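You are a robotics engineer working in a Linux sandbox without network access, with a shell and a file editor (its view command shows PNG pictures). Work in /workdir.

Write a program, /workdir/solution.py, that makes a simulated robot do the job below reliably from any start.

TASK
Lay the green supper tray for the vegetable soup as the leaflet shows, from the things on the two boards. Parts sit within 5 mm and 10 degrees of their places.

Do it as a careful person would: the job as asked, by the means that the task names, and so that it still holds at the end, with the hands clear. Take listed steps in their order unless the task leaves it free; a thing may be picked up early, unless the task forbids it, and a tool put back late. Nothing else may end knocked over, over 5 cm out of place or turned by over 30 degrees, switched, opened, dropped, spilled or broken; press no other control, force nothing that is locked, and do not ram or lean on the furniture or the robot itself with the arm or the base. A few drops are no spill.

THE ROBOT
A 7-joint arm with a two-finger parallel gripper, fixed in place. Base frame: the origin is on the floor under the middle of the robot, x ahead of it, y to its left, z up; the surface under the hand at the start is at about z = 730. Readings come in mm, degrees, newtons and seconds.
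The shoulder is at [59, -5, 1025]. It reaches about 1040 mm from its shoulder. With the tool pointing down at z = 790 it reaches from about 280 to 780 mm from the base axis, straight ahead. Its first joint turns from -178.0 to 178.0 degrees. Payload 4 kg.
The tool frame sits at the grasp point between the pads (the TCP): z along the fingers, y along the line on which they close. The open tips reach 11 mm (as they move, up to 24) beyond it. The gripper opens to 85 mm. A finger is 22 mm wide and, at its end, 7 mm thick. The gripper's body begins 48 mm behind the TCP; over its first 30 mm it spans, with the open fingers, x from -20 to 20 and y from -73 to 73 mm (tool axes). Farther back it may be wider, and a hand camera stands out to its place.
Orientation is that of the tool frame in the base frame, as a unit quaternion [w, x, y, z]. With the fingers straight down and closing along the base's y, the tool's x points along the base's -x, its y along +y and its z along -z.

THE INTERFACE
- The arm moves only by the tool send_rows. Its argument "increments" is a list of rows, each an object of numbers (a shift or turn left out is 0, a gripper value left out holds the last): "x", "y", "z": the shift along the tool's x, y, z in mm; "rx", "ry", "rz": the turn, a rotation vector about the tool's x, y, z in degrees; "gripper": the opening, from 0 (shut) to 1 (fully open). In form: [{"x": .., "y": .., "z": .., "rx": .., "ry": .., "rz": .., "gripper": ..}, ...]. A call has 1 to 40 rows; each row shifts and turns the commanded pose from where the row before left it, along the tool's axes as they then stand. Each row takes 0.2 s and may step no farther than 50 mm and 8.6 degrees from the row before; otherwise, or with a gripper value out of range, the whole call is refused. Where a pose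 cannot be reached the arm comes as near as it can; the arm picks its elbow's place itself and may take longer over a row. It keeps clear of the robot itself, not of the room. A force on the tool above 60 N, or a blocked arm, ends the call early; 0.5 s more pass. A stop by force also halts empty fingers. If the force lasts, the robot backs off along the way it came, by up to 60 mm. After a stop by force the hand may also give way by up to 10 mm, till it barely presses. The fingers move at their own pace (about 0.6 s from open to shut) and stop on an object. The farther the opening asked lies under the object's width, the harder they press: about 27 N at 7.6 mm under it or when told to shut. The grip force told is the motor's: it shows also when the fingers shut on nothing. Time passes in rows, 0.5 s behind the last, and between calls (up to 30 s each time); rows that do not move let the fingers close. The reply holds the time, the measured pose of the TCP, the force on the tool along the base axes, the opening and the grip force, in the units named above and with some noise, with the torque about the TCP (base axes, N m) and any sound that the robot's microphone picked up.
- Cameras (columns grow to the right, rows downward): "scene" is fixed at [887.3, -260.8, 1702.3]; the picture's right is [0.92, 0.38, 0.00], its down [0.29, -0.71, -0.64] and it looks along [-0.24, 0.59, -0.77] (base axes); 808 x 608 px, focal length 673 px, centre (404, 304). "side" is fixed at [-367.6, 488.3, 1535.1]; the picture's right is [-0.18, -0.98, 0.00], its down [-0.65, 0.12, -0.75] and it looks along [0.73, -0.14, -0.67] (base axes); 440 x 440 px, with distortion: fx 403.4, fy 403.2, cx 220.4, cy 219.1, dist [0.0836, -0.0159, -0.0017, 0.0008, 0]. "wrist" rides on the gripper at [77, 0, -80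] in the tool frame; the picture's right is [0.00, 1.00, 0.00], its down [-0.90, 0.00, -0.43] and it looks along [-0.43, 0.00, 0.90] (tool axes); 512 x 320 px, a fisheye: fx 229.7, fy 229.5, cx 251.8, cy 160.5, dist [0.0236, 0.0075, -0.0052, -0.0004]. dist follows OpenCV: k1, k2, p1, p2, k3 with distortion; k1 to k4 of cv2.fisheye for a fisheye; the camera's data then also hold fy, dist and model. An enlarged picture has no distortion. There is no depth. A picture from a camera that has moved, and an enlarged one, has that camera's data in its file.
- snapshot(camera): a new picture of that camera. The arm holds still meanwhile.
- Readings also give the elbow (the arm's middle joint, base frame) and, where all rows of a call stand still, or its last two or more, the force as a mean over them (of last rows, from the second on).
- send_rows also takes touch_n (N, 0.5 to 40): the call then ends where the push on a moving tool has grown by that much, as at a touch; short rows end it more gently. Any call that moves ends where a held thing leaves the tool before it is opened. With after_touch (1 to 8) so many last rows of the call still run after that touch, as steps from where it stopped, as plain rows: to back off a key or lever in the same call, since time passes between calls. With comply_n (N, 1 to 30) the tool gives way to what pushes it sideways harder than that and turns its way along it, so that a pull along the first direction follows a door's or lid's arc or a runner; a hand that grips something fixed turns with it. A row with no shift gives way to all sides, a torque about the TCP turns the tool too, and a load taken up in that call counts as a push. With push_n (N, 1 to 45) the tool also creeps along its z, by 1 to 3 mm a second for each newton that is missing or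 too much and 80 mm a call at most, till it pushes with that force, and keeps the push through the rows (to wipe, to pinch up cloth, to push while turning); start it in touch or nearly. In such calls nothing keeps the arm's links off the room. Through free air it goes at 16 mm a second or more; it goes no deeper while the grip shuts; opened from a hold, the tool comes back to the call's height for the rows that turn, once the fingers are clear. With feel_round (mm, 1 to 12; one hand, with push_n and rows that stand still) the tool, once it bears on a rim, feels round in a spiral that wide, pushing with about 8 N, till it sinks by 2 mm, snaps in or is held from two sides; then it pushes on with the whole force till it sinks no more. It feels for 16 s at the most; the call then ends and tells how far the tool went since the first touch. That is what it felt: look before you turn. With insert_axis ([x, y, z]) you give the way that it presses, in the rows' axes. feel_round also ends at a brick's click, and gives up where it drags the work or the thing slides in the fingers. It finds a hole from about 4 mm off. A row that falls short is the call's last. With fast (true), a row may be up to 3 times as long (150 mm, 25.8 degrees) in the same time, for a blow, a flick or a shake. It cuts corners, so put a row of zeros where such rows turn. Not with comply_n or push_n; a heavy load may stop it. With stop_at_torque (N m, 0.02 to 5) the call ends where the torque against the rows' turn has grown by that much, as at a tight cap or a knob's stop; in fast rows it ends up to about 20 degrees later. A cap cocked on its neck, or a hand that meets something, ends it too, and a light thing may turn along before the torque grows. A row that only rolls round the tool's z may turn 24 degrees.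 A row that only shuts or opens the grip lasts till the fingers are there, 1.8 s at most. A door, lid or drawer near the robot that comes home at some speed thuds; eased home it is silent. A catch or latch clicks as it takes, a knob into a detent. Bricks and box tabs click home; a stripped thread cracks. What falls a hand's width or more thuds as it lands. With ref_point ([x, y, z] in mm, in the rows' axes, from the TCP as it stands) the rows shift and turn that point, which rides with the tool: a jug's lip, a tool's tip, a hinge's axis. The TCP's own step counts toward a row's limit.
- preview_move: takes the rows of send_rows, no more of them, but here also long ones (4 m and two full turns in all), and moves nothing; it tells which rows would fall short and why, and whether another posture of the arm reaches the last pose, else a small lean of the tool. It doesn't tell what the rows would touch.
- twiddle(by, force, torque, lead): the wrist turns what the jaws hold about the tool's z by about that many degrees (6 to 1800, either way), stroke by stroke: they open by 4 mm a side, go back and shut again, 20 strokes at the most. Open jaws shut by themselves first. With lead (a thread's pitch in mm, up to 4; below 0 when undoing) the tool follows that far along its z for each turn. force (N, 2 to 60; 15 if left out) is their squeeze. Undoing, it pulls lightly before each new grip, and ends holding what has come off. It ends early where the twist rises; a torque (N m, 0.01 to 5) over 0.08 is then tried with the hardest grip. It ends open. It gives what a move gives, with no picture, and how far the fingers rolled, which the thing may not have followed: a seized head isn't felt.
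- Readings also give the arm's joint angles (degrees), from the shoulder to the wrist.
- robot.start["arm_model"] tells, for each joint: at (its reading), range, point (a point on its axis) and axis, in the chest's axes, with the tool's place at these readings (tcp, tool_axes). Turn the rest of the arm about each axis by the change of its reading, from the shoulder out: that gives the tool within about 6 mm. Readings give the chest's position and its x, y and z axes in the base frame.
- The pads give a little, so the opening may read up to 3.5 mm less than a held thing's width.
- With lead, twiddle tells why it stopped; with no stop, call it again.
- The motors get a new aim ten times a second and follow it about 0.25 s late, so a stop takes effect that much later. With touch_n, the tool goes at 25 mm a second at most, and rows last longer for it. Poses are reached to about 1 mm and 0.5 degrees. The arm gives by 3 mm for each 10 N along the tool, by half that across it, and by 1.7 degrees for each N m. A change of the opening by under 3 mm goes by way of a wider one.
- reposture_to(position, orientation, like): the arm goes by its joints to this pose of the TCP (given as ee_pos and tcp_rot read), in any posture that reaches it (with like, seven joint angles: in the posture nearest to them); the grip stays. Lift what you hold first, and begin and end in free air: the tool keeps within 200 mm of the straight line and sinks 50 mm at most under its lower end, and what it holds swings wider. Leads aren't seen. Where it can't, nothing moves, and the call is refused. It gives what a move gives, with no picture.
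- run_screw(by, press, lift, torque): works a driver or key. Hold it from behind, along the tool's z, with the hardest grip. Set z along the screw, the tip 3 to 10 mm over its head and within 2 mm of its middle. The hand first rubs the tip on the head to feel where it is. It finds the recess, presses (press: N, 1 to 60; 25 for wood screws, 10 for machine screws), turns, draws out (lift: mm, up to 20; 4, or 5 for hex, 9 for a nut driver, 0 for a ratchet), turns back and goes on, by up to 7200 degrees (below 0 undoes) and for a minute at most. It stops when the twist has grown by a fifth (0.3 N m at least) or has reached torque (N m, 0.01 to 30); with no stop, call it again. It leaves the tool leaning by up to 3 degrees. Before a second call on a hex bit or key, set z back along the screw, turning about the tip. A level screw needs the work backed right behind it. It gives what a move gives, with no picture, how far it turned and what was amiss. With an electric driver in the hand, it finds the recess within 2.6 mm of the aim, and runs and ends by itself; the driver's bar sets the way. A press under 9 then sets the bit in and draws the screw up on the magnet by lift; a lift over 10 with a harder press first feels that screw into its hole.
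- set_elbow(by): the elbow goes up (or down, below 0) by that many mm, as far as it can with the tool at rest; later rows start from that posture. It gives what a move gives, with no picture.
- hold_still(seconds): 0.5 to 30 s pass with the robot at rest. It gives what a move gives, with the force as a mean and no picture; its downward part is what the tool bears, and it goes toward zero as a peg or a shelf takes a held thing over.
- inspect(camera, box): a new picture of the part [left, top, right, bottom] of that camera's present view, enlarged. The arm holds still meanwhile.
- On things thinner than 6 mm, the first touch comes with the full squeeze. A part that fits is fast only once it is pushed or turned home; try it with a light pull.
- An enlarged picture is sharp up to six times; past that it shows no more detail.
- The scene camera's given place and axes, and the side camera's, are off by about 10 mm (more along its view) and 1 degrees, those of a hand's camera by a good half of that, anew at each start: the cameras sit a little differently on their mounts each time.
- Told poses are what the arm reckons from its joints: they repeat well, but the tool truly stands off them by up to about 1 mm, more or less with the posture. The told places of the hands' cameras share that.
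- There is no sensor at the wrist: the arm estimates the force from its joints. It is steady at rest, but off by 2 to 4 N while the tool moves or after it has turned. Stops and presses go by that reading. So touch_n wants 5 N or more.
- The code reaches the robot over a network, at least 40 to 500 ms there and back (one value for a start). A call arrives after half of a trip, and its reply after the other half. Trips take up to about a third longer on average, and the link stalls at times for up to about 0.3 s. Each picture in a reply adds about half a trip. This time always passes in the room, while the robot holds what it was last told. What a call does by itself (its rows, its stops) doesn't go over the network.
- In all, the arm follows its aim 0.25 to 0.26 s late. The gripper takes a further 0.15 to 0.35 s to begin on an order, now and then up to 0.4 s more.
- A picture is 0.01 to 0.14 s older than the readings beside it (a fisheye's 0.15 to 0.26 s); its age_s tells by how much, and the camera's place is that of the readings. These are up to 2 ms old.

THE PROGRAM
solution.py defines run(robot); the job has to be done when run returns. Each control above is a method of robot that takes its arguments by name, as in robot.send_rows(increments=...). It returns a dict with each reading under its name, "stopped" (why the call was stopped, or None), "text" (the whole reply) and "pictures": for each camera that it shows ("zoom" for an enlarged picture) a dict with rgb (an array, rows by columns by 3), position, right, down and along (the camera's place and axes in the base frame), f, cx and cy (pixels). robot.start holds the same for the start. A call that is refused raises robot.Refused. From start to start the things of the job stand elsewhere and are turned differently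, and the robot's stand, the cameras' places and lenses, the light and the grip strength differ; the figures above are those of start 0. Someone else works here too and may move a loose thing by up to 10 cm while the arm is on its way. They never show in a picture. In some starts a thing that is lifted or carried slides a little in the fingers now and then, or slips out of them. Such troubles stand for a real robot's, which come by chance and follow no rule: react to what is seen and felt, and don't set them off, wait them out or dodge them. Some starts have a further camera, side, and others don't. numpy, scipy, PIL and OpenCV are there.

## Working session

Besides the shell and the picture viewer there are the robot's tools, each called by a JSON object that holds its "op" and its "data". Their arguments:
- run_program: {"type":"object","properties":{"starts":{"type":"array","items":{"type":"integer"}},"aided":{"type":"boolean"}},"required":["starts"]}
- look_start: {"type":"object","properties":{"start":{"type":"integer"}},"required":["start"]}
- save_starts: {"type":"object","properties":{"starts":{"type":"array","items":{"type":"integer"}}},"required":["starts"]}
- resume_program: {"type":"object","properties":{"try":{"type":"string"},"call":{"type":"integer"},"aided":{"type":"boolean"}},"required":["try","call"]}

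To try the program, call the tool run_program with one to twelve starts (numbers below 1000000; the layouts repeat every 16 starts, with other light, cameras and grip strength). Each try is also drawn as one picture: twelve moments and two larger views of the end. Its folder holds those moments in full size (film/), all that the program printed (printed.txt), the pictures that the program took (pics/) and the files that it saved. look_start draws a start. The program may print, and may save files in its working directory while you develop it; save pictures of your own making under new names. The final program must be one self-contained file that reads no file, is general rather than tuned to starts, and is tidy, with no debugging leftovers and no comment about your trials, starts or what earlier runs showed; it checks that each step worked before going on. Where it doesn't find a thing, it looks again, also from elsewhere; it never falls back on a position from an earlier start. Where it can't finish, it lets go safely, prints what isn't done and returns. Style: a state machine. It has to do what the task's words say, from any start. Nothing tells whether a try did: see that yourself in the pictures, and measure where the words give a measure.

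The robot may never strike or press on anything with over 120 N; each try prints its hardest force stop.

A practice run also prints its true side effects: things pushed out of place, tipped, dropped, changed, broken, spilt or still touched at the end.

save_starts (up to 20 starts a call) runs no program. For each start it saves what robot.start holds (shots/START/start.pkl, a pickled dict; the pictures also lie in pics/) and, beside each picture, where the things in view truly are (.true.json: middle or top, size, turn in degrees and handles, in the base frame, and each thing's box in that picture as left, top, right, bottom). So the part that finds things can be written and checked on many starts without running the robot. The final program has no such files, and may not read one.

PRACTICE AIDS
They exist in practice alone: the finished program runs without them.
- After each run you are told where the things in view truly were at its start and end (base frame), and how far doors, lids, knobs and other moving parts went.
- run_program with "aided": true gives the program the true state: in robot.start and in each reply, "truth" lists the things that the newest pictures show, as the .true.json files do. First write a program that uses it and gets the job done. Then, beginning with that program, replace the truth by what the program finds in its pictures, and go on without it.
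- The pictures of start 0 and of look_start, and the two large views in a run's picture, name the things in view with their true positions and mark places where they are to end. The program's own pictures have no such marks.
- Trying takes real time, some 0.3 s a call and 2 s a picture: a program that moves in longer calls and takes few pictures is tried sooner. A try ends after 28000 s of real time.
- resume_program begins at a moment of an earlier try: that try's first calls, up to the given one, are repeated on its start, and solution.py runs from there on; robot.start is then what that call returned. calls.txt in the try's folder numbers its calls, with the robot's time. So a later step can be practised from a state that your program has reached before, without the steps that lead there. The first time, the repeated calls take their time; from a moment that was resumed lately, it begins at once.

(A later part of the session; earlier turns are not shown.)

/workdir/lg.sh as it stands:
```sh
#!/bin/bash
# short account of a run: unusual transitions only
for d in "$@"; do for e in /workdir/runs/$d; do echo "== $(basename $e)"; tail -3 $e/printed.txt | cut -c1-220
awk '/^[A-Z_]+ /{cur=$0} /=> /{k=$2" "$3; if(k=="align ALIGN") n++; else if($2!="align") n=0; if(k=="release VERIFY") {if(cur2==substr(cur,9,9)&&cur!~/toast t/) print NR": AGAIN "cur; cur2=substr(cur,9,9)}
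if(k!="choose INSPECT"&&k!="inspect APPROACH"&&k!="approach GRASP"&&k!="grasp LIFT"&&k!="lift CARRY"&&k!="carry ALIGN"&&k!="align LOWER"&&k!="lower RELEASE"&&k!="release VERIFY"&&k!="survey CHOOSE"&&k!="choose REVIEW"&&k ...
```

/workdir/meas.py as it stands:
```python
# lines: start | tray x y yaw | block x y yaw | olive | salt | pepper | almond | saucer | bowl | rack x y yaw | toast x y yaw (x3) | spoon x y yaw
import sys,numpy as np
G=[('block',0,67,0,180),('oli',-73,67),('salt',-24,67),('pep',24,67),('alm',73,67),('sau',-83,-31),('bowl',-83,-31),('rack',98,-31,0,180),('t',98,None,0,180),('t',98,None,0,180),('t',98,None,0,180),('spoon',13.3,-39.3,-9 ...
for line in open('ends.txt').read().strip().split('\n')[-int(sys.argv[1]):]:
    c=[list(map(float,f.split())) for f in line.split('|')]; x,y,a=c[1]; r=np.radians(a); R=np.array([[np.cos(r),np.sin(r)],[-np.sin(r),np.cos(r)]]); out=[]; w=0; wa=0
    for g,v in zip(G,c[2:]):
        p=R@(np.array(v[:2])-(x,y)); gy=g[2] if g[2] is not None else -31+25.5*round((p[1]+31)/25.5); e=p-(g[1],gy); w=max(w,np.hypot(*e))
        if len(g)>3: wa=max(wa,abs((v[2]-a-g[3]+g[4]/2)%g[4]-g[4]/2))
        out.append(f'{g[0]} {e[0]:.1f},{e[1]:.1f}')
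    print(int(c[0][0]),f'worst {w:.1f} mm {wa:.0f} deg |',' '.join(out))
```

{"op": "run_program", "data": {"starts": [52,53,54,55,56,57,58,59,48,49,50,60]}}

```text
start 52: the program ran to its end; ended at 516 s after 450 calls; force stops 0; side effects: none; picture: runs/020_start52/film.png
truly, at the start (base frame, mm): green supper tray middle [447.0, 320.0, 738.0], turned -45.0 degrees; cruet block middle [712.0, 153.0, 752.0], turned -45.0 degrees; olive oil cruet middle [839.0, 253.0, 788.0], turned 84.0 degrees; salt pot middle [566.0, 166.0, 769.0], turned -111.0 degrees; pepper pot middle [612.0, -31.0, 760.0], turned -92.0 degrees; almond oil cruet middle [585.0, 53.0, 797.0], turned -107.0 degrees; yellow saucer middle [217.0, 687.0, 749.0], turned -23.0 degrees; yellow bowl middle [302.0, 530.0, 766.0], turned -44.0 degrees; toast rack middle [227.0, 452.0, 754.0], turned 46.0 degrees; toast half middle [675.0, -29.0, 768.0], turned -45.0 degrees; toast half middle [701.0, -4.0, 768.0], turned -45.0 degrees; toast half middle [726.0, 22.0, 768.0], turned -45.0 degrees; yellow spoon middle [131.0, 541.0, 750.0], turned -44.0 degrees; beech board middle [220.0, 553.0, 734.0], turned -44.0 degrees
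truly, at the end (base frame, mm): green supper tray middle [447.0, 320.0, 738.0], turned -45.0 degrees; cruet block middle [494.0, 368.0, 747.0], turned -45.0 degrees; olive oil cruet middle [443.0, 420.0, 798.0], turned 154.0 degrees; salt pot middle [479.0, 385.0, 770.0], turned -80.0 degrees; pepper pot middle [511.0, 350.0, 770.0], turned -52.0 degrees; almond oil cruet middle [545.0, 316.0, 798.0], turned -77.0 degrees; yellow saucer middle [367.0, 357.0, 744.0], turned -33.0 degrees; yellow bowl middle [368.0, 357.0, 765.0], turned -64.0 degrees; toast rack middle [495.0, 229.0, 749.0], turned -45.0 degrees; toast half middle [511.0, 248.0, 769.0], turned -45.0 degrees; toast half middle [475.0, 212.0, 769.0], turned -45.0 degrees; toast half middle [494.0, 229.0, 769.0], turned -45.0 degrees; yellow spoon middle [430.0, 284.0, 745.0], turned -135.0 degrees; bread slice middle [675.0, 473.0, 769.0]; bread plate middle [657.0, 467.0, 749.0], turned -45.0 degrees; bread slice middle [651.0, 505.0, 760.0]
The tray is laid.
real 919 {'survey': 1, 'inspect': 13, 'grasp': 13, 'release': 13, 'review': 1}

start 53: the program ran to its end; ended at 602 s after 420 calls; force stops 0; side effects: none; picture: runs/020_start53/film.png
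truly, at the start (base frame, mm): green supper tray middle [363.0, 311.0, 738.0], turned -43.0 degrees; cruet block middle [622.0, 141.0, 752.0], turned -46.0 degrees; olive oil cruet middle [674.0, 339.0, 788.0], turned -43.0 degrees; salt pot middle [719.0, 281.0, 760.0], turned 149.0 degrees; pepper pot middle [739.0, 213.0, 760.0], turned 164.0 degrees; almond oil cruet middle [498.0, 162.0, 797.0], turned 122.0 degrees; yellow saucer middle [146.0, 684.0, 749.0], turned 120.0 degrees; yellow bowl middle [258.0, 574.0, 766.0], turned -66.0 degrees; toast rack middle [144.0, 476.0, 754.0], turned 45.0 degrees; toast half middle [583.0, -41.0, 768.0], turned -46.0 degrees; toast half middle [609.0, -15.0, 768.0], turned -46.0 degrees; toast half middle [634.0, 10.0, 768.0], turned -46.0 degrees; yellow spoon middle [50.0, 567.0, 750.0], turned -45.0 degrees; beech board middle [589.0, 75.0, 742.0], turned -46.0 degrees
truly, at the end (base frame, mm): green supper tray middle [363.0, 311.0, 738.0], turned -43.0 degrees; cruet block middle [411.0, 360.0, 747.0], turned -43.0 degrees; olive oil cruet middle [358.0, 410.0, 798.0], turned 11.0 degrees; salt pot middle [393.0, 377.0, 770.0], turned -156.0 degrees; pepper pot middle [429.0, 343.0, 770.0], turned -131.0 degrees; almond oil cruet middle [464.0, 310.0, 798.0], turned 137.0 degrees; yellow saucer middle [283.0, 346.0, 744.0], turned 144.0 degrees; yellow bowl middle [283.0, 346.0, 765.0], turned -82.0 degrees; toast rack middle [414.0, 223.0, 749.0], turned -43.0 degrees; toast half middle [431.0, 240.0, 769.0], turned -43.0 degrees; toast half middle [396.0, 205.0, 769.0], turned -44.0 degrees; toast half middle [414.0, 222.0, 769.0], turned -43.0 degrees; yellow spoon middle [347.0, 275.0, 745.0], turned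 -134.0 degrees; bread plate middle [587.0, 467.0, 749.0], turned -45.0 degrees; bread slice middle [604.0, 473.0, 769.0]; soup spoon middle [496.0, 557.0, 768.0], turned -48.0 degrees
The tray is laid.
real 914 {'survey': 1, 'inspect': 12, 'grasp': 12, 'release': 12, 'review': 1}

start 54: the program ran to its end; ended at 509 s after 414 calls; force stops 0; side effects: none; picture: runs/020_start54/film.png
truly, at the start (base frame, mm): green supper tray middle [482.0, 279.0, 738.0], turned -43.0 degrees; cruet block middle [745.0, 122.0, 752.0], turned -45.0 degrees; olive oil cruet middle [793.0, 302.0, 788.0], turned 5.0 degrees; salt pot middle [634.0, 65.0, 769.0], turned 15.0 degrees; pepper pot middle [611.0, -20.0, 760.0], turned -15.0 degrees; almond oil cruet middle [839.0, -86.0, 788.0], turned 46.0 degrees; yellow saucer middle [206.0, 658.0, 749.0], turned -32.0 degrees; yellow bowl middle [405.0, 603.0, 757.0], turned -165.0 degrees; toast rack middle [219.0, 418.0, 754.0], turned 136.0 degrees; toast half middle [708.0, -60.0, 768.0], turned -45.0 degrees; toast half middle [734.0, -35.0, 768.0], turned -45.0 degrees; toast half middle [759.0, -10.0, 768.0], turned -45.0 degrees; yellow spoon middle [150.0, 515.0, 750.0], turned -52.0 degrees; beech board middle [713.0, 55.0, 742.0], turned -45.0 degrees
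truly, at the end (base frame, mm): green supper tray middle [482.0, 279.0, 738.0], turned -43.0 degrees; cruet block middle [527.0, 329.0, 747.0], turned -43.0 degrees; olive oil cruet middle [473.0, 379.0, 798.0], turned 46.0 degrees; salt pot middle [510.0, 345.0, 770.0], turned 46.0 degrees; pepper pot middle [546.0, 312.0, 770.0], turned 16.0 degrees; almond oil cruet middle [582.0, 278.0, 798.0], turned 67.0 degrees; yellow saucer middle [399.0, 314.0, 744.0], turned -20.0 degrees; yellow bowl middle [398.0, 315.0, 765.0], turned 157.0 degrees; toast rack middle [532.0, 189.0, 749.0], turned 136.0 degrees; toast half middle [531.0, 190.0, 769.0], turned -44.0 degrees; toast half middle [548.0, 208.0, 769.0], turned -43.0 degrees; toast half middle [513.0, 171.0, 769.0], turned -44.0 degrees; yellow spoon middle [466.0, 244.0, 745.0], turned -133.0 degrees; bread slice middle [710.0, 438.0, 769.0]; bread plate middle [693.0, 432.0, 749.0], turned -45.0 degrees; bread slice middle [686.0, 470.0, 760.0]
The tray is laid.
real 883 {'survey': 1, 'inspect': 12, 'grasp': 12, 'release': 12, 'review': 1}

start 55: the program ran to its end; ended at 520 s after 413 calls; force stops 0; side effects: none; picture: runs/020_start55/film.png
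truly, at the start (base frame, mm): green supper tray middle [512.0, 234.0, 738.0], turned -45.0 degrees; cruet block middle [850.0, 93.0, 750.0], turned 148.0 degrees; olive oil cruet middle [701.0, 48.0, 797.0], turned 92.0 degrees; salt pot middle [621.0, -46.0, 761.0], turned 82.0 degrees; pepper pot middle [810.0, 252.0, 760.0], turned -122.0 degrees; almond oil cruet middle [643.0, 26.0, 797.0], turned -133.0 degrees; yellow saucer middle [194.0, 643.0, 746.0], turned 124.0 degrees; yellow bowl middle [370.0, 487.0, 766.0], turned -34.0 degrees; toast rack middle [310.0, 398.0, 754.0], turned 56.0 degrees; toast half middle [746.0, -99.0, 768.0], turned -45.0 degrees; toast half middle [771.0, -74.0, 768.0], turned -45.0 degrees; toast half middle [797.0, -48.0, 768.0], turned -45.0 degrees; yellow spoon middle [200.0, 469.0, 750.0], turned -34.0 degrees; beech board middle [285.0, 496.0, 734.0], turned -34.0 degrees; soup bowl middle [618.0, 504.0, 758.0], turned -45.0 degrees; soup spoon middle [638.0, 486.0, 768.0], turned -48.0 degrees
truly, at the end (base frame, mm): green supper tray middle [512.0, 234.0, 738.0], turned -45.0 degrees; cruet block middle [560.0, 282.0, 747.0], turned 136.0 degrees; olive oil cruet middle [509.0, 334.0, 798.0], turned 124.0 degrees; salt pot middle [543.0, 299.0, 770.0], turned 123.0 degrees; pepper pot middle [577.0, 265.0, 770.0], turned -80.0 degrees; almond oil cruet middle [613.0, 231.0, 798.0], turned -111.0 degrees; yellow saucer middle [432.0, 271.0, 744.0], turned 115.0 degrees; yellow bowl middle [431.0, 271.0, 765.0], turned -62.0 degrees; toast rack middle [562.0, 145.0, 749.0], turned 135.0 degrees; toast half middle [562.0, 146.0, 769.0], turned -44.0 degrees; toast half middle [543.0, 127.0, 769.0], turned -44.0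 degrees; toast half middle [579.0, 163.0, 769.0], turned -44.0 degrees; yellow spoon middle [496.0, 198.0, 745.0], turned -135.0 degrees; soup spoon middle [638.0, 486.0, 768.0], turned -48.0 degrees; bread slice middle [746.0, 402.0, 769.0]; bread plate middle [728.0, 397.0, 749.0], turned -45.0 degrees
The tray is laid.
real 872 {'survey': 1, 'inspect': 12, 'grasp': 12, 'release': 12, 'review': 1}

start 56: the program ran to its end; ended at 576 s after 421 calls; force stops 0; side effects: none; picture: runs/020_start56/film.png
truly, at the start (base frame, mm): green supper tray middle [420.0, 305.0, 738.0], turned -45.0 degrees; cruet block middle [731.0, 205.0, 743.0], turned -27.0 degrees; olive oil cruet middle [540.0, 17.0, 797.0], turned -2.0 degrees; salt pot middle [626.0, 156.0, 769.0], turned 83.0 degrees; pepper pot middle [605.0, -94.0, 760.0], turned -19.0 degrees; almond oil cruet middle [624.0, 66.0, 797.0], turned -90.0 degrees; yellow saucer middle [155.0, 627.0, 749.0], turned 153.0 degrees; yellow bowl middle [243.0, 501.0, 766.0], turned -42.0 degrees; toast rack middle [178.0, 379.0, 754.0], turned -12.0 degrees; toast half middle [640.0, -64.0, 768.0], turned -45.0 degrees; toast half middle [665.0, -39.0, 768.0], turned -45.0 degrees; toast half middle [691.0, -13.0, 768.0], turned -45.0 degrees; yellow spoon middle [72.0, 507.0, 750.0], turned -42.0 degrees; beech board middle [645.0, 51.0, 742.0], turned -45.0 degrees
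truly, at the end (base frame, mm): green supper tray middle [420.0, 305.0, 738.0], turned -45.0 degrees; cruet block middle [469.0, 354.0, 747.0], turned -45.0 degrees; olive oil cruet middle [417.0, 405.0, 798.0], turned 48.0 degrees; salt pot middle [452.0, 370.0, 770.0], turned 113.0 degrees; pepper pot middle [485.0, 336.0, 770.0], turned 31.0 degrees; almond oil cruet middle [521.0, 302.0, 798.0], turned -61.0 degrees; yellow saucer middle [343.0, 343.0, 744.0], turned 115.0 degrees; yellow bowl middle [343.0, 343.0, 765.0], turned -63.0 degrees; toast rack middle [469.0, 215.0, 749.0], turned -45.0 degrees; toast half middle [486.0, 233.0, 769.0], turned -45.0 degrees; toast half middle [468.0, 214.0, 769.0], turned -45.0 degrees; toast half middle [449.0, 197.0, 769.0], turned -45.0 degrees; yellow spoon middle [404.0, 270.0, 745.0], turned -135.0 degrees; bread slice middle [640.0, 437.0, 769.0]; bread plate middle [622.0, 432.0, 749.0], turned -45.0 degrees; soup spoon middle [532.0, 521.0, 768.0], turned -48.0 degrees
The tray is laid.
real 901 {'survey': 1, 'inspect': 12, 'grasp': 12, 'release': 12, 'review': 1}

start 57: the program ran to its end; ended at 612 s after 436 calls; force stops 0; side effects: none; picture: runs/020_start57/film.png
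truly, at the start (base frame, mm): green supper tray middle [465.0, 286.0, 738.0], turned -50.0 degrees; cruet block middle [739.0, 113.0, 752.0], turned -38.0 degrees; olive oil cruet middle [762.0, 266.0, 788.0], turned -101.0 degrees; salt pot middle [601.0, 53.0, 769.0], turned -33.0 degrees; pepper pot middle [850.0, 29.0, 769.0], turned -112.0 degrees; almond oil cruet middle [636.0, -19.0, 797.0], turned 0.0 degrees; yellow saucer middle [205.0, 682.0, 748.0], turned -41.0 degrees; yellow bowl middle [340.0, 548.0, 766.0], turned 177.0 degrees; toast rack middle [218.0, 396.0, 754.0], turned 120.0 degrees; toast half middle [724.0, -73.0, 768.0], turned -38.0 degrees; toast half middle [746.0, -44.0, 768.0], turned -38.0 degrees; toast half middle [768.0, -16.0, 768.0], turned -38.0 degrees; yellow spoon middle [127.0, 510.0, 750.0], turned -41.0 degrees; beech board middle [215.0, 526.0, 734.0], turned -41.0 degrees; soup bowl middle [583.0, 540.0, 758.0], turned -45.0 degrees; soup spoon middle [603.0, 522.0, 768.0], turned -48.0 degrees
truly, at the end (base frame, mm): green supper tray middle [465.0, 286.0, 738.0], turned -50.0 degrees; cruet block middle [516.0, 330.0, 747.0], turned -51.0 degrees; olive oil cruet middle [470.0, 387.0, 798.0], turned -67.0 degrees; salt pot middle [501.0, 349.0, 770.0], turned 0.0 degrees; pepper pot middle [532.0, 311.0, 770.0], turned -48.0 degrees; almond oil cruet middle [563.0, 275.0, 798.0], turned 34.0 degrees; yellow saucer middle [388.0, 330.0, 744.0], turned -28.0 degrees; yellow bowl middle [388.0, 331.0, 765.0], turned 149.0 degrees; toast rack middle [503.0, 192.0, 749.0], turned 129.0 degrees; toast half middle [484.0, 175.0, 769.0], turned -50.0 degrees; toast half middle [503.0, 191.0, 769.0], turned -50.0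 degrees; toast half middle [523.0, 208.0, 769.0], turned -51.0 degrees; yellow spoon middle [445.0, 252.0, 745.0], turned -140.0 degrees; bread slice middle [710.0, 438.0, 769.0]; bread plate middle [693.0, 432.0, 749.0], turned -45.0 degrees; soup spoon middle [603.0, 522.0, 768.0], turned -48.0 degrees
The tray is laid.
real 946 {'survey': 1, 'inspect': 14, 'grasp': 12, 'release': 12, 'review': 1}

start 58: the program ran to its end; ended at 515 s after 413 calls; force stops 0; side effects: none; picture: runs/020_start58/film.png
truly, at the start (base frame, mm): green supper tray middle [484.0, -46.0, 738.0], turned -89.0 degrees; cruet block middle [628.0, -343.0, 750.0], turned -139.0 degrees; olive oil cruet middle [487.0, -260.0, 797.0], turned -90.0 degrees; salt pot middle [426.0, -555.0, 760.0], turned -5.0 degrees; pepper pot middle [353.0, -297.0, 761.0], turned 152.0 degrees; almond oil cruet middle [568.0, -468.0, 797.0], turned 48.0 degrees; yellow saucer middle [620.0, 368.0, 746.0], turned 77.0 degrees; yellow bowl middle [472.0, 200.0, 766.0], turned 164.0 degrees; toast rack middle [500.0, 380.0, 754.0], turned -173.0 degrees; toast half middle [407.0, -448.0, 768.0], turned -90.0 degrees; toast half middle [443.0, -448.0, 768.0], turned -90.0 degrees; toast half middle [479.0, -448.0, 768.0], turned -90.0 degrees; yellow spoon middle [432.0, 344.0, 750.0], turned -86.0 degrees; beech board middle [492.0, -370.0, 742.0], turned -90.0 degrees; bread slice middle [761.0, -93.0, 769.0]; bread slice middle [773.0, -127.0, 759.0]
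truly, at the end (base frame, mm): green supper tray middle [484.0, -46.0, 738.0], turned -89.0 degrees; cruet block middle [552.0, -45.0, 747.0], turned -89.0 degrees; olive oil cruet middle [550.0, 28.0, 798.0], turned -57.0 degrees; salt pot middle [551.0, -21.0, 770.0], turned 48.0 degrees; pepper pot middle [553.0, -70.0, 770.0], turned -165.0 degrees; almond oil cruet middle [553.0, -118.0, 798.0], turned 71.0 degrees; yellow saucer middle [452.0, 38.0, 744.0], turned 90.0 degrees; yellow bowl middle [451.0, 38.0, 765.0], turned 137.0 degrees; toast rack middle [455.0, -144.0, 749.0], turned 91.0 degrees; toast half middle [480.0, -144.0, 769.0], turned -89.0 degrees; toast half middle [428.0, -145.0, 769.0], turned -88.0 degrees; toast half middle [454.0, -144.0, 769.0], turned -88.0 degrees; yellow spoon middle [447.0, -60.0, 745.0], turned -179.0 degrees; bread slice middle [761.0, -93.0, 769.0]; bread plate middle [745.0, -85.0, 749.0], turned -90.0 degrees; bread slice middle [768.0, -53.0, 760.0]
The tray is laid.
real 871 {'survey': 1, 'inspect': 12, 'grasp': 12, 'release': 12, 'review': 1}

start 59: the program ran to its end; ended at 485 s after 417 calls; force stops 0; side effects: none; picture: runs/020_start59/film.png
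truly, at the start (base frame, mm): green supper tray middle [438.0, 386.0, 738.0], turned -45.0 degrees; cruet block middle [666.0, 259.0, 752.0], turned 57.0 degrees; olive oil cruet middle [722.0, -40.0, 788.0], turned -112.0 degrees; salt pot middle [549.0, 182.0, 769.0], turned -45.0 degrees; pepper pot middle [821.0, 138.0, 769.0], turned -106.0 degrees; almond oil cruet middle [730.0, 202.0, 797.0], turned 136.0 degrees; yellow saucer middle [162.0, 765.0, 749.0], turned 150.0 degrees; yellow bowl middle [318.0, 656.0, 766.0], turned 3.0 degrees; toast rack middle [231.0, 493.0, 754.0], turned -22.0 degrees; toast half middle [675.0, 42.0, 768.0], turned -45.0 degrees; toast half middle [701.0, 67.0, 768.0], turned -45.0 degrees; toast half middle [726.0, 93.0, 768.0], turned -45.0 degrees; yellow spoon middle [116.0, 602.0, 750.0], turned -39.0 degrees; beech board middle [680.0, 157.0, 742.0], turned -45.0 degrees; bread slice middle [675.0, 543.0, 769.0]; bread plate middle [657.0, 538.0, 749.0], turned -45.0 degrees
truly, at the end (base frame, mm): green supper tray middle [438.0, 386.0, 738.0], turned -45.0 degrees; cruet block middle [488.0, 434.0, 747.0], turned 135.0 degrees; olive oil cruet middle [436.0, 486.0, 798.0], turned -53.0 degrees; salt pot middle [471.0, 452.0, 770.0], turned -16.0 degrees; pepper pot middle [504.0, 417.0, 770.0], turned -56.0 degrees; almond oil cruet middle [540.0, 383.0, 798.0], turned 155.0 degrees; yellow saucer middle [358.0, 422.0, 744.0], turned 160.0 degrees; yellow bowl middle [358.0, 423.0, 765.0], turned -26.0 degrees; toast rack middle [486.0, 296.0, 749.0], turned -45.0 degrees; toast half middle [484.0, 296.0, 769.0], turned -45.0 degrees; toast half middle [503.0, 313.0, 769.0], turned -45.0 degrees; toast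 half middle [467.0, 277.0, 769.0], turned -45.0 degrees; yellow spoon middle [420.0, 352.0, 745.0], turned -135.0 degrees; bread plate middle [657.0, 538.0, 749.0], turned -45.0 degrees; bread slice middle [675.0, 543.0, 769.0]; soup spoon middle [567.0, 627.0, 768.0], turned -48.0 degrees
The tray is laid.
real 867 {'survey': 1, 'inspect': 12, 'grasp': 12, 'release': 12, 'review': 1}

start 48: the program ran to its end; ended at 667 s after 438 calls; force stops 0; side effects: none; picture: runs/020_start48/film.png
truly, at the start (base frame, mm): green supper tray middle [461.0, 402.0, 738.0], turned -43.0 degrees; cruet block middle [712.0, 224.0, 752.0], turned -45.0 degrees; olive oil cruet middle [672.0, 162.0, 797.0], turned 30.0 degrees; salt pot middle [735.0, 386.0, 760.0], turned -116.0 degrees; pepper pot middle [597.0, 55.0, 760.0], turned 72.0 degrees; almond oil cruet middle [551.0, 191.0, 797.0], turned -171.0 degrees; yellow saucer middle [192.0, 694.0, 749.0], turned -48.0 degrees; yellow bowl middle [312.0, 612.0, 766.0], turned -43.0 degrees; toast rack middle [211.0, 513.0, 754.0], turned 42.0 degrees; toast half middle [675.0, 42.0, 768.0], turned -45.0 degrees; toast half middle [701.0, 67.0, 768.0], turned -45.0 degrees; toast half middle [726.0, 93.0, 768.0], turned -45.0 degrees; yellow spoon middle [122.0, 610.0, 750.0], turned -48.0 degrees; beech board middle [211.0, 615.0, 734.0], turned -48.0 degrees
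truly, at the end (base frame, mm): green supper tray middle [461.0, 402.0, 738.0], turned -43.0 degrees; cruet block middle [507.0, 451.0, 747.0], turned -43.0 degrees; olive oil cruet middle [454.0, 502.0, 798.0], turned 71.0 degrees; salt pot middle [490.0, 467.0, 770.0], turned -75.0 degrees; pepper pot middle [524.0, 434.0, 770.0], turned 113.0 degrees; almond oil cruet middle [560.0, 401.0, 798.0], turned -150.0 degrees; yellow saucer middle [377.0, 436.0, 744.0], turned -87.0 degrees; yellow bowl middle [377.0, 437.0, 765.0], turned -62.0 degrees; toast rack middle [510.0, 313.0, 749.0], turned -43.0 degrees; toast half middle [509.0, 312.0, 769.0], turned -43.0 degrees; toast half middle [491.0, 295.0, 769.0], turned -44.0 degrees; toast half middle [526.0, 332.0, 769.0], turned -43.0 degrees; yellow spoon middle [444.0, 367.0, 745.0], turned -133.0 degrees; bread slice middle [675.0, 544.0, 769.0]; bread plate middle [657.0, 538.0, 749.0], turned -45.0 degrees; soup spoon middle [567.0, 628.0, 768.0], turned -48.0 degrees
The tray is laid.
real 971 {'survey': 1, 'inspect': 13, 'grasp': 13, 'release': 12, 'lost': 1, 'search': 1, 'review': 1}

start 49: the program ran to its end; ended at 625 s after 416 calls; force stops 0; side effects: none; picture: runs/020_start49/film.png
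truly, at the start (base frame, mm): green supper tray middle [469.0, -71.0, 738.0], turned -91.0 degrees; cruet block middle [568.0, -379.0, 752.0], turned -88.0 degrees; olive oil cruet middle [692.0, -252.0, 788.0], turned 132.0 degrees; salt pot middle [671.0, -417.0, 760.0], turned -116.0 degrees; pepper pot middle [393.0, -309.0, 769.0], turned 60.0 degrees; almond oil cruet middle [494.0, -384.0, 797.0], turned 59.0 degrees; yellow saucer middle [576.0, 406.0, 749.0], turned 4.0 degrees; yellow bowl middle [639.0, 248.0, 757.0], turned -177.0 degrees; toast rack middle [461.0, 217.0, 754.0], turned -153.0 degrees; toast half middle [416.0, -486.0, 768.0], turned -88.0 degrees; toast half middle [452.0, -485.0, 768.0], turned -88.0 degrees; toast half middle [488.0, -484.0, 768.0], turned -88.0 degrees; yellow spoon middle [406.0, 359.0, 750.0], turned -87.0 degrees; beech board middle [499.0, -406.0, 742.0], turned -88.0 degrees
truly, at the end (base frame, mm): green supper tray middle [469.0, -71.0, 738.0], turned -91.0 degrees; cruet block middle [537.0, -71.0, 747.0], turned -90.0 degrees; olive oil cruet middle [538.0, 1.0, 798.0], turned 160.0 degrees; salt pot middle [538.0, -48.0, 770.0], turned -58.0 degrees; pepper pot middle [537.0, -96.0, 770.0], turned 88.0 degrees; almond oil cruet middle [536.0, -145.0, 798.0], turned 87.0 degrees; yellow saucer middle [440.0, 13.0, 744.0], turned 1.0 degrees; yellow bowl middle [440.0, 14.0, 765.0], turned 151.0 degrees; toast rack middle [437.0, -168.0, 749.0], turned -91.0 degrees; toast half middle [437.0, -168.0, 769.0], turned -91.0 degrees; toast half middle [462.0, -168.0, 769.0], turned -91.0 degrees; toast half middle [411.0, -168.0, 769.0], turned -91.0 degrees; yellow spoon middle [432.0, -83.0, 745.0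], turned 179.0 degrees; bread slice middle [761.0, -93.0, 769.0]; bread plate middle [745.0, -85.0, 749.0], turned -90.0 degrees; bread slice middle [768.0, -53.0, 760.0]
The tray is laid.
real 929 {'survey': 1, 'inspect': 12, 'grasp': 12, 'release': 12, 'review': 1}

start 50: the program ran to its end; ended at 523 s after 412 calls; force stops 0; side effects: none; picture: runs/020_start50/film.png
truly, at the start (base frame, mm): green supper tray middle [547.0, -86.0, 738.0], turned -84.0 degrees; cruet block middle [657.0, -430.0, 751.0], turned -162.0 degrees; olive oil cruet middle [478.0, -390.0, 797.0], turned 35.0 degrees; salt pot middle [740.0, -302.0, 760.0], turned 69.0 degrees; pepper pot middle [683.0, -313.0, 760.0], turned -8.0 degrees; almond oil cruet middle [473.0, -606.0, 788.0], turned 129.0 degrees; yellow saucer middle [600.0, 382.0, 749.0], turned -3.0 degrees; yellow bowl middle [629.0, 210.0, 766.0], turned 128.0 degrees; toast rack middle [482.0, 174.0, 754.0], turned -169.0 degrees; toast half middle [457.0, -498.0, 768.0], turned -90.0 degrees; toast half middle [493.0, -498.0, 768.0], turned -90.0 degrees; toast half middle [529.0, -498.0, 768.0], turned -90.0 degrees; yellow spoon middle [467.0, 318.0, 750.0], turned -76.0 degrees; beech board middle [549.0, 280.0, 734.0], turned -76.0 degrees; soup bowl middle [794.0, 19.0, 758.0], turned -90.0 degrees; soup spoon middle [795.0, -8.0, 768.0], turned -93.0 degrees
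truly, at the end (base frame, mm): green supper tray middle [547.0, -86.0, 738.0], turned -84.0 degrees; cruet block middle [615.0, -79.0, 747.0], turned -84.0 degrees; olive oil cruet middle [609.0, -6.0, 798.0], turned 82.0 degrees; salt pot middle [613.0, -55.0, 770.0], turned 135.0 degrees; pepper pot middle [617.0, -104.0, 770.0], turned 9.0 degrees; almond oil cruet middle [623.0, -153.0, 798.0], turned -175.0 degrees; yellow saucer middle [509.0, -4.0, 744.0], turned 12.0 degrees; yellow bowl middle [510.0, -4.0, 765.0], turned 94.0 degrees; toast rack middle [527.0, -186.0, 749.0], turned 95.0 degrees; toast half middle [501.0, -188.0, 769.0], turned -84.0 degrees; toast half middle [526.0, -186.0, 769.0], turned -85.0 degrees; toast half middle [552.0, -183.0, 769.0], turned -84.0 degrees; yellow spoon middle [512.0, -101.0, 745.0], turned -174.0 degrees; bread slice middle [812.0, -143.0, 769.0]; bread plate middle [795.0, -134.0, 749.0], turned -90.0 degrees; soup spoon middle [795.0, -8.0, 768.0], turned -93.0 degrees
The tray is laid.
real 867 {'survey': 1, 'inspect': 12, 'grasp': 12, 'release': 12, 'review': 1}

start 60: the program ran to its end; ended at 671 s after 512 calls; force stops 0; side effects: none; picture: runs/020_start60/film.png
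truly, at the start (base frame, mm): green supper tray middle [474.0, 269.0, 738.0], turned -48.0 degrees; cruet block middle [806.0, 156.0, 750.0], turned -145.0 degrees; olive oil cruet middle [753.0, 275.0, 788.0], turned -157.0 degrees; salt pot middle [668.0, -96.0, 760.0], turned -6.0 degrees; pepper pot middle [630.0, 108.0, 769.0], turned 117.0 degrees; almond oil cruet middle [759.0, -170.0, 788.0], turned 179.0 degrees; yellow saucer middle [166.0, 637.0, 749.0], turned -76.0 degrees; yellow bowl middle [413.0, 602.0, 757.0], turned 59.0 degrees; toast rack middle [282.0, 434.0, 754.0], turned -60.0 degrees; toast half middle [711.0, -64.0, 768.0], turned -45.0 degrees; toast half middle [736.0, -39.0, 768.0], turned -45.0 degrees; toast half middle [762.0, -13.0, 768.0], turned -45.0 degrees; yellow spoon middle [146.0, 497.0, 750.0], turned -38.0 degrees; beech board middle [233.0, 518.0, 734.0], turned -38.0 degrees
truly, at the end (base frame, mm): green supper tray middle [474.0, 269.0, 738.0], turned -48.0 degrees; cruet block middle [525.0, 315.0, 747.0], turned -48.0 degrees; olive oil cruet middle [476.0, 369.0, 798.0], turned -130.0 degrees; salt pot middle [508.0, 333.0, 770.0], turned 40.0 degrees; pepper pot middle [541.0, 296.0, 770.0], turned 143.0 degrees; almond oil cruet middle [574.0, 260.0, 798.0], turned -134.0 degrees; yellow saucer middle [396.0, 310.0, 744.0], turned -98.0 degrees; yellow bowl middle [396.0, 310.0, 765.0], turned 14.0 degrees; toast rack middle [518.0, 176.0, 749.0], turned -48.0 degrees; toast half middle [499.0, 159.0, 769.0], turned -47.0 degrees; toast half middle [536.0, 192.0, 769.0], turned -48.0 degrees; toast half middle [518.0, 176.0, 769.0], turned -47.0 degrees; yellow spoon middle [456.0, 234.0, 745.0], turned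 -138.0 degrees; bread slice middle [710.0, 438.0, 769.0]; bread plate middle [693.0, 432.0, 749.0], turned -45.0 degrees; bread slice middle [686.0, 470.0, 760.0]
The tray is laid.
real 1040 {'survey': 1, 'inspect': 15, 'grasp': 15, 'release': 13, 'lost': 2, 'search': 2, 'review': 1}
```

```bash
cd /workdir && cat >> ends.txt <<'EOF'
52|447 320 -45|494 368 -45|443 420|479 385|511 350|545 316|367 357|368 357|495 229 -45|511 248 -45|475 212 -45|494 229 -45|430 284 -135
53|363 311 -43|411 360 -43|358 410|393 377|429 343|464 310|283 346|283 346|414 223 -43|431 240 -43|396 205 -44|414 222 -43|347 275 -134
54|482 279 -43|527 329 -43|473 379|510 345|546 312|582 278|399 314|398 315|532 189 136|531 190 -44|548 208 -43|513 171 -44|466 244 -133
55|512 234 -45|560 282 136|509 334|543 299|577 265|613 231|432 271|431 271|562 145 135|562 146 -44|543 127 -44|579 163 -44|496 198 -135
56|420 305 -45|469 354 -45|417 405|452 370|485 336|521 302|343 343|343 343|469 215 -45|486 233 -45|468 214 -45|449 197 -45|404 270 -135
57|465 286 -50|516 330 -51|470 387|501 349|532 311|563 275|388 330|388 331|503 192 129|484 175 -50|503 191 -50|523 208 -51|445 252 -140
58|484 -46 -89|552 -45 -89|550 28|551 -21|553 -70|553 -118|452 38|451 38|455 -144 91|480 -144 -89|428 -145 -88|454 -144 -88|447 -60 -179
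59|438 386 -45|488 434 135|436 486|471 452|504 417|540 383|358 422|358 423|486 296 -45|484 296 -45|503 313 -45|467 277 -45|420 352 -135
48|461 402 -43|507 451 -43|454 502|490 467|524 434|560 401|377 436|377 437|510 313 -43|509 312 -43|491 295 -44|526 332 -43|444 367 -133
49|469 -71 -91|537 -71 -90|538 1|538 -48|537 -96|536 -145|440 13|440 14|437 -168 -91|437 -168 -91|462 -168 -91|411 -168 -91|432 -83 179
50|547 -86 -84|615 -79 -84|609 -6|613 -55|617 -104|623 -153|509 -4|510 -4|527 -186 95|501 -188 -84|526 -186 -85|552 -183 -84|512 -101 -174
60|474 269 -48|525 315 -48|476 369|508 333|541 296|574 260|396 310|396 310|518 176 -48|499 159 -47|536 192 -48|518 176 -47|456 234 -138
EOF
python3 meas.py 12; ./lg.sh '020_*' | cut -c1-260
```

```text
52 worst 1.8 mm 0 deg | block -0.7,0.2 oli -0.5,0.9 salt 0.7,1.6 pep 0.0,-0.5 alm -0.9,-0.5 sau 0.3,0.6 bowl 1.0,1.3 rack 0.3,0.6 t -1.8,-0.2 t -1.8,-0.1 t -0.4,-0.1 spoon 0.1,1.8
53 worst 2.8 mm 1 deg | block 1.7,1.6 oli 1.8,2.0 salt 0.9,1.7 pep 2.4,1.4 alm 1.5,1.2 sau 0.6,2.0 bowl 0.6,2.0 rack -0.7,1.4 t 0.2,-0.1 t -1.6,1.5 t -0.0,0.7 spoon -0.4,2.1
54 worst 3.0 mm 1 deg | block -1.2,0.3 oli -1.8,-0.0 salt -0.5,0.4 pep 0.3,0.8 alm 0.8,0.5 sau -1.6,-0.0 bowl -3.0,0.0 rack -0.1,-0.7 t -1.5,-0.7 t -1.3,-1.4 t -1.7,-1.3 spoon -1.1,2.8
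55 worst 4.2 mm 1 deg | block 0.0,0.9 oli 0.2,1.6 salt -0.0,0.9 pep 0.0,0.9 alm 0.5,2.3 sau 0.3,0.6 bowl -0.4,-0.1 rack 0.3,3.4 t -0.4,4.1 t -0.4,2.8 t -0.4,2.7 spoon 0.8,2.5
56 worst 3.8 mm 0 deg | block 0.0,2.3 oli 0.2,1.6 salt 0.7,1.6 pep 0.0,0.9 alm 0.5,2.3 sau 1.7,3.4 bowl 1.7,3.4 rack 0.3,2.0 t -0.4,1.3 t 0.3,0.6 t -1.1,0.6 spoon 0.1,3.2
57 worst 2.1 mm 1 deg | block -0.9,0.4 oli -1.2,1.8 salt -1.1,1.1 pep -0.1,0.4 alm -1.6,1.0 sau -0.2,0.3 bowl -1.0,0.9 rack -1.6,-0.3 t -0.8,-0.3 t -0.8,-1.0 t -1.0,-0.2 spoon -0.1,2.1
58 worst 2.1 mm 1 deg | block 0.2,1.0 oli 0.2,0.3 salt 0.2,0.4 pep 1.2,1.6 alm 0.2,0.7 sau -1.5,0.5 bowl -1.6,-0.5 rack -0.5,0.3 t -0.1,-0.2 t 0.0,-1.2 t -0.5,-0.7 spoon 0.1,2.1
59 worst 3.3 mm 0 deg | block 1.4,2.3 oli 0.9,2.3 salt 0.7,3.0 pep 0.7,1.6 alm 1.2,3.0 sau 1.0,-0.1 bowl 0.3,0.6 rack -0.4,1.3 t -1.8,-0.1 t -0.4,-0.2 t -0.4,-0.1 spoon -2.0,2.5
48 worst 3.3 mm 1 deg | block 0.2,0.2 oli -0.3,1.4 salt 0.9,0.3 pep 0.3,-0.6 alm 0.1,-0.2 sau -1.6,-1.4 bowl -2.3,-0.7 rack -1.5,-0.7 t -1.5,-2.1 t -3.1,-1.3 t -2.7,-1.4 spoon -1.9,2.1
49 worst 2.6 mm 1 deg | block -1.2,1.0 oli -0.2,0.7 salt -0.2,1.6 pep -0.2,1.4 alm -0.2,1.3 sau -0.5,0.5 bowl -1.5,0.5 rack -0.5,0.7 t -0.5,0.7 t -0.9,0.2 t -0.0,0.2 spoon -0.7,2.5
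50 worst 3.7 mm 1 deg | block 0.1,1.4 oli -0.1,3.0 salt 0.1,1.9 pep 1.2,0.7 alm 1.6,1.6 sau -2.5,1.8 bowl -2.4,2.8 rack -0.6,0.7 t -1.4,0.1 t -0.7,-0.3 t -1.0,0.3 spoon -2.0,2.9
60 worst 2.6 mm 1 deg | block -0.1,1.7 oli 0.0,1.4 salt -0.8,1.1 pep 0.8,0.9 alm 0.6,1.3 sau 0.3,0.5 bowl 0.3,0.5 rack 0.6,1.5 t 0.5,1.5 t 0.7,0.1 t 0.6,1.5 spoon 0.7,2.5
== 020_start48
The tray is laid.
real 971 {'survey': 1, 'inspect': 13, 'grasp': 13, 'release': 12, 'lost': 1, 'search': 1, 'review': 1}
644: CARRY toast rack t398.8 STOP stopped in row 7: the held thing left the tool; the commande
645: CARRY toast rack t398.8 => carry PUT_BACK cpu 0.0  
648: LOST toast rack t402.8 => lost SEARCH cpu 0.0  
1179: REVIEW spoon t648.3 => review END cpu 8.1 [0.5 0.2] [0.8 0.4] [0.3 0.5] [0.9 0.4] [0.6 0.4] [2.6 0.4] [1.7 0.2] [1.4 0.4] [1.3 0.2] [1.3 0.7] [1.4 0.2] [2.2 0.5] 
== 020_start49
The tray is laid.
real 929 {'survey': 1, 'inspect': 12, 'grasp': 12, 'release': 12, 'review': 1}
1135: REVIEW spoon t606.1 => review END cpu 9.4 [2.1 0.5] [1.  0.6] [0.6 0.3] [0.9 0.4] [1.6 0.5] [1.2 0.8] [0.9 0.3] [0.5 0.7] [0.2 0.1] [0.3 0.5] [0.2 0.3] [1.9 0.8] 
== 020_start50
The tray is laid.
real 867 {'survey': 1, 'inspect': 12, 'grasp': 12, 'release': 12, 'review': 1}
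1125: REVIEW spoon t507.5 => review END cpu 9.7 [2.3 0.7] [0.9 0.4] [0.9 0.3] [1.6 0.3] [0.9 0.3] [0.8 0.8] [1.1 0.2] [1.5 0.8] [0.6 0.1] [1.1 0.2] [0.3 0.3] [1.7 1.1] 
== 020_start52
The tray is laid.
real 919 {'survey': 1, 'inspect': 13, 'grasp': 13, 'release': 13, 'review': 1}
631: AGAIN RELEASE saucer t290.3
1257: REVIEW spoon t504.6 => review END cpu 7.1 [0.9 0.3] [1.5 0.4] [1.8 0.4] [0.8 0.1] [0.5 0.2] [1.  0.6] [1.2 0.3] [0.6 0.6] [2.2 0.2] [1.8 0.4] [0.4 0.3] [1.8 0.7] 
== 020_start53
The tray is laid.
real 914 {'survey': 1, 'inspect': 12, 'grasp': 12, 'release': 12, 'review': 1}
6: SURVEY  t0.0     UNWIND from [-32.6, 27.7, -73.5, 85.4, 26.5, 86.4, 139.4]
1135: REVIEW spoon t585.5 => review END cpu 7.2 [1.2 0.7] [0.9 0.5] [0.6 0.4] [0.4 0.2] [0.5 0.3] [1.3 0.5] [1.1 0.2] [1.1 0.5] [1.8 0.7] [0.7 1. ] [0.9 0.4] [1.5 0.8] 
== 020_start54
The tray is laid.
real 883 {'survey': 1, 'inspect': 12, 'grasp': 12, 'release': 12, 'review': 1}
1123: REVIEW spoon t494.0 => review END cpu 9.4 [1.2 0.3] [0.3 0.3] [0.7 0.4] [1.2 0.3] [1.3 0.3] [1.5 0.6] [1.  0.1] [0.9 0.8] [1.2 0.7] [1.2 0.2] [1.5 0.4] [1.9 0.6] 
== 020_start55
The tray is laid.
real 872 {'survey': 1, 'inspect': 12, 'grasp': 12, 'release': 12, 'review': 1}
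1135: REVIEW spoon t506.9 => review END cpu 8.2 [1.7 0.2] [0.7 0.4] [2.1 0.7] [1.2 0.2] [1.1 0.2] [1.4 0.5] [1.4 0.4] [1.9 0.6] [0.4 0.4] [1.3 0.4] [2.  0.6] [2.2 0.8] 
== 020_start56
The tray is laid.
real 901 {'survey': 1, 'inspect': 12, 'grasp': 12, 'release': 12, 'review': 1}
6: SURVEY  t0.0     UNWIND from [-47.0, 34.3, -80.4, 92.3, 34.1, 82.5, 143.6]
1148: REVIEW spoon t559.6 => review END cpu 8.7 [1.4 0.7] [0.9 0.4] [1.6 0.4] [0.7 0.2] [0.8 0.2] [2.6 0.4] [0.6 0.3] [0.4 0.3] [0.5 0.3] [1.4 0.5] [1.2 0.3] [1.  0.4] 
== 020_start57
The tray is laid.
real 946 {'survey': 1, 'inspect': 14, 'grasp': 12, 'release': 12, 'review': 1}
65: APPROACH cruet block t64.3 => approach INSPECT cpu 0.1  
86: APPROACH cruet block t73.2 => approach INSPECT cpu 0.1  
1177: REVIEW spoon t592.0 => review END cpu 10.5 [1.9 1. ] [0.7 1.1] [1.4 1.1] [1.2 0.7] [1.9 1. ] [2.5 0.4] [1.5 0.4] [1.1 0.4] [0.9 0.4] [0.4 0.6] [0.5 0.7] [2.8 1. ] 
== 020_start58
The tray is laid.
real 871 {'survey': 1, 'inspect': 12, 'grasp': 12, 'release': 12, 'review': 1}
1135: REVIEW spoon t497.9 => review END cpu 11.9 [2. 1.] [0.9 0.6] [1.4 0.6] [0.3 0.3] [0.7 0.4] [0.9 0.5] [1.1 0.3] [1.3 1. ] [2.5 0.6] [2.5 0.7] [3.6 0.9] [1.4 1.1] 
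== 020_start59
The tray is laid.
real 867 {'survey': 1, 'inspect': 12, 'grasp': 12, 'release': 12, 'review': 1}
1137: REVIEW spoon t472.6 => review END cpu 9.1 [2.2 0.5] [1.  0.6] [2.2 1. ] [0.9 0.3] [1.  0.4] [1.7 0.5] [1.  0.1] [0.5 0.6] [0.9 0.2] [1.5 0.5] [2.1 0.2] [2.6 0.3] 
== 020_start60
The tray is laid.
real 1040 {'survey': 1, 'inspect': 15, 'grasp': 15, 'release': 13, 'lost': 2, 'search': 2, 'review': 1}
484: CARRY saucer t274.4 STOP stopped in row 10: the held thing left the tool; the command
485: CARRY saucer t274.4 => carry PUT_BACK cpu 0.1  
488: LOST saucer t278.1 => lost SEARCH cpu 0.0  
539: CARRY saucer t309.5 STOP stopped in row 8: the held thing left the tool; the commande
540: CARRY saucer t309.5 => carry PUT_BACK cpu 0.1  
543: LOST saucer t312.7 => lost SEARCH cpu 0.0  
1351: REVIEW spoon t654.6 => review END cpu 8.6 [0.7 0.2] [0.8 0.2] [1.1 0.2] [0.4 0. ] [0.6 0.1] [1.  0.1] [0.8 0.1] [0.4 0.1] [0.8 0.2] [0.4 0.3] [0.6 0.3] [1.5 0.2] 
```

```bash
cd /workdir && cat > stat.py.txt <<'EOF'
EOF
rm stat.py.txt; cat > bias.py <<'EOF'
import sys,numpy as np
G=[('block',0,67,0,180),('oli',-73,67),('salt',-24,67),('pep',24,67),('alm',73,67),('sau',-83,-31),('bowl',-83,-31),('rack',98,-31,0,180),('t',98,None,0,180),('t',98,None,0,180),('t',98,None,0,180),('spoon',13.3,-39.3,-90,360)]
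E=[];A=[]
for line in open('ends.txt').read().strip().split('\n')[-int(sys.argv[1]):]:
    c=[list(map(float,f.split())) for f in line.split('|')]; x,y,a=c[1]; r=np.radians(a); R=np.array([[np.cos(r),np.sin(r)],[-np.sin(r),np.cos(r)]]); row=[]
    for g,v in zip(G,c[2:]):
        p=R@(np.array(v[:2])-(x,y)); gy=g[2] if g[2] is not None else -31+25.5*round((p[1]+31)/25.5); row.append(p-(g[1],gy))
    E.append(row); A.append((c[0][0],a))
E=np.array(E); np.set_printoptions(precision=2,suppress=True)
for g,m,s in zip(G,E.mean(0),E.std(0)): print(g[0],m,s)
for a,e in zip(A,E): print(a, e[[0,5,7,11]].mean(0))
EOF
python3 bias.py 16; wc -l ends.txt; ls runs; cat shots/0/pics/000_scene.true.json | head -c 1800; grep -h "support TRUE" runs/01[4-6]*/log.txt | grep -v "^$" | head -5 | cut -c1-250
```

```text
block [-0.11  1.09] [0.84 0.65]
oli [-0.16  1.31] [0.98 0.74]
salt [0.08 1.17] [0.73 0.72]
pep [0.39 0.83] [0.83 0.65]
alm [0.36 1.2 ] [0.95 0.9 ]
sau [-0.23  0.63] [1.11 1.07]
bowl [-0.38  0.81] [1.41 1.25]
rack [-0.32  0.57] [0.62 1.22]
t [-0.85  0.06] [0.74 1.43]
t [-0.95 -0.13] [0.97 1.14]
t [-0.76  0.04] [0.78 1.15]
spoon [-0.43  2.36] [0.87 0.38]
(51.0, -43.0) [-0.45  0.74]
(45.0, -90.0) [0.18 0.57]
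(46.0, -44.0) [-0.13  1.03]
(47.0, -45.0) [-0.18  0.97]
(52.0, -45.0) [-0.   0.8]
(53.0, -43.0) [0.29 1.77]
(54.0, -43.0) [-0.99  0.58]
(55.0, -45.0) [0.35 1.86]
(56.0, -45.0) [0.53 2.74]
(57.0, -50.0) [-0.7   0.62]
(58.0, -89.0) [-0.46  0.96]
(59.0, -45.0) [-0.   1.5]
(48.0, -43.0) [-1.18  0.06]
(49.0, -91.0) [-0.7   1.19]
(50.0, -84.0) [-1.26  1.68]
(60.0, -48.0) [0.37 1.53]
16 ends.txt
002_start0
003_start1
003_start3
004_start9
005_start0
006_start1
006_start4
007_start4
008_start0
009_start16
009_start17
010_start18
010_start19
010_start20
010_start21
010_start22
010_start23
010_start24
010_start25
010_start26
010_start27
010_start28
010_start29
011_start30
011_start31
012_start4
013_start0
013_start14
013_start7
013_start9
014_start0
014_start7
015_start33
015_start34
015_start35
015_start37
015_start38
015_start40
016_start41
017_start42
018_start44
019_start45
019_start46
019_start47
019_start51
020_start48
020_start49
020_start50
020_start52
020_start53
020_start54
020_start55
020_start56
020_start57
020_start58
020_start59
020_start60
{"time_s": 0.0, "things": [{"name": "green supper tray", "centre": [461.0, 402.0, 738.0], "size": [320.0, 215.0, 16.0], "yaw": -43.0, "tilt": 0, "foot_top_z": [730.0, 746.0], "box": [241, 236, 401, 389]}, {"name": "cruet block", "centre": [712.0, 224.0, 752.0], "size": [200.0, 54.0, 26.0], "yaw": -45.0, "tilt": 0, "foot_top_z": [739.0, 765.0], "box": [369, 371, 448, 493]}, {"name": "olive oil cruet", "centre": [672.0, 162.0, 797.0], "size": [36.0, 36.0, 116.0], "yaw": 30.0, "tilt": 0, "foot_top_z": [739.0, 855.0], "box": [354, 414, 379, 467]}, {"name": "salt pot", "centre": [735.0, 386.0, 760.0], "size": [31.0, 31.0, 61.0], "yaw": -116.0, "tilt": 0, "foot_top_z": [730.0, 791.0], "box": [445, 339, 465, 371]}, {"name": "pepper pot",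 "centre": [597.0, 55.0, 760.0], "size": [31.0, 31.0, 61.0], "yaw": 72.0, "tilt": 0, "foot_top_z": [730.0, 791.0], "box": [279, 478, 304, 511]}, {"name": "almond oil cruet", "centre": [551.0, 191.0, 797.0], "size": [36.0, 36.0, 116.0], "yaw": -171.0, "tilt": 0, "foot_top_z": [739.0, 855.0], "box": [292, 372, 319, 425]}, {"name": "yellow saucer", "centre": [192.0, 694.0, 749.0], "size": [122.0, 122.0, 20.0], "yaw": -48.0, "tilt": 0, "foot_top_z": [739.0, 759.0], "box": [240, 152, 297, 188]}, {"name": "yellow bowl", "centre": [312.0, 612.0, 766.0], "size": [104.0, 104.0, 54.0], "yaw": -43.0, "tilt": 0, "foot_top_z": [739.0, 793.0], "box": [272, 178, 323, 222]}, {"name": "toast rack", "centre": [211.0, 513.0, 754.0], "size": [54.0, 90.0, 31.0], "yaw": 42.0, "tilt": 0, "foot_top_z": [739.0, 770.0], "box": [215, 205, 251, 247]}, {"name": "toast half", "centre": [675.0, 42.0, 768.0], "size": [96.0, 11.0, 58.0], "yaw": -45.0, "tilt": 0, "foot_top_z": [739.0, 797.0], "box": [320, 485, 350, 556]}, {"name": "toast half", "centre": [701.0, 67.0, 768.0], "  => align ALIGN cpu 0.4 hold change [-0.  -0.1 -0.3] [-0.  -0.1  0.1] support TRUE err [ 0.5  0.6 -0.2] yaw -0.2 tilt 0 TRUE err [ 0.1 -0.1  1.3] yaw -0.1 tilt 0
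  => align LOWER cpu 0.4 hold change [-0.2  0.4 -0.4] [-0.2 -0.2  0.1] support TRUE err [ 0.5  0.6 -0.2] yaw -0.2 tilt 0 TRUE err [-0.1 -0.7  0.5] yaw -0.1 tilt 0
  => align ALIGN cpu 0.4 hold change [ 0.4  0.7 -0.8] [-1.4 -0.4 -0.8] support TRUE err [ 0.4 -0.3 -0.3] yaw -0.4 tilt 0 TRUE err [0.3 0.5 1. ] yaw -0.0 tilt 0
  => align LOWER cpu 0.4 hold change [ 0.2  0.5 -0.9] [-1.6 -0.6 -0.9] support TRUE err [ 0.3 -0.3 -0.3] yaw -0.4 tilt 0 TRUE err [ 0.1 -0.3  1.6] yaw 0.0 tilt 1
  => align ALIGN cpu 0.4 hold change [-1.8  0.4  0.7] [-0.6 -0.8 -0. ] support TRUE err [ 1.  -0.6 -0.5] yaw -0.4 tilt 0 TRUE err [ 0.4 -0.3 -0.4] yaw 0.0 tilt 1
```

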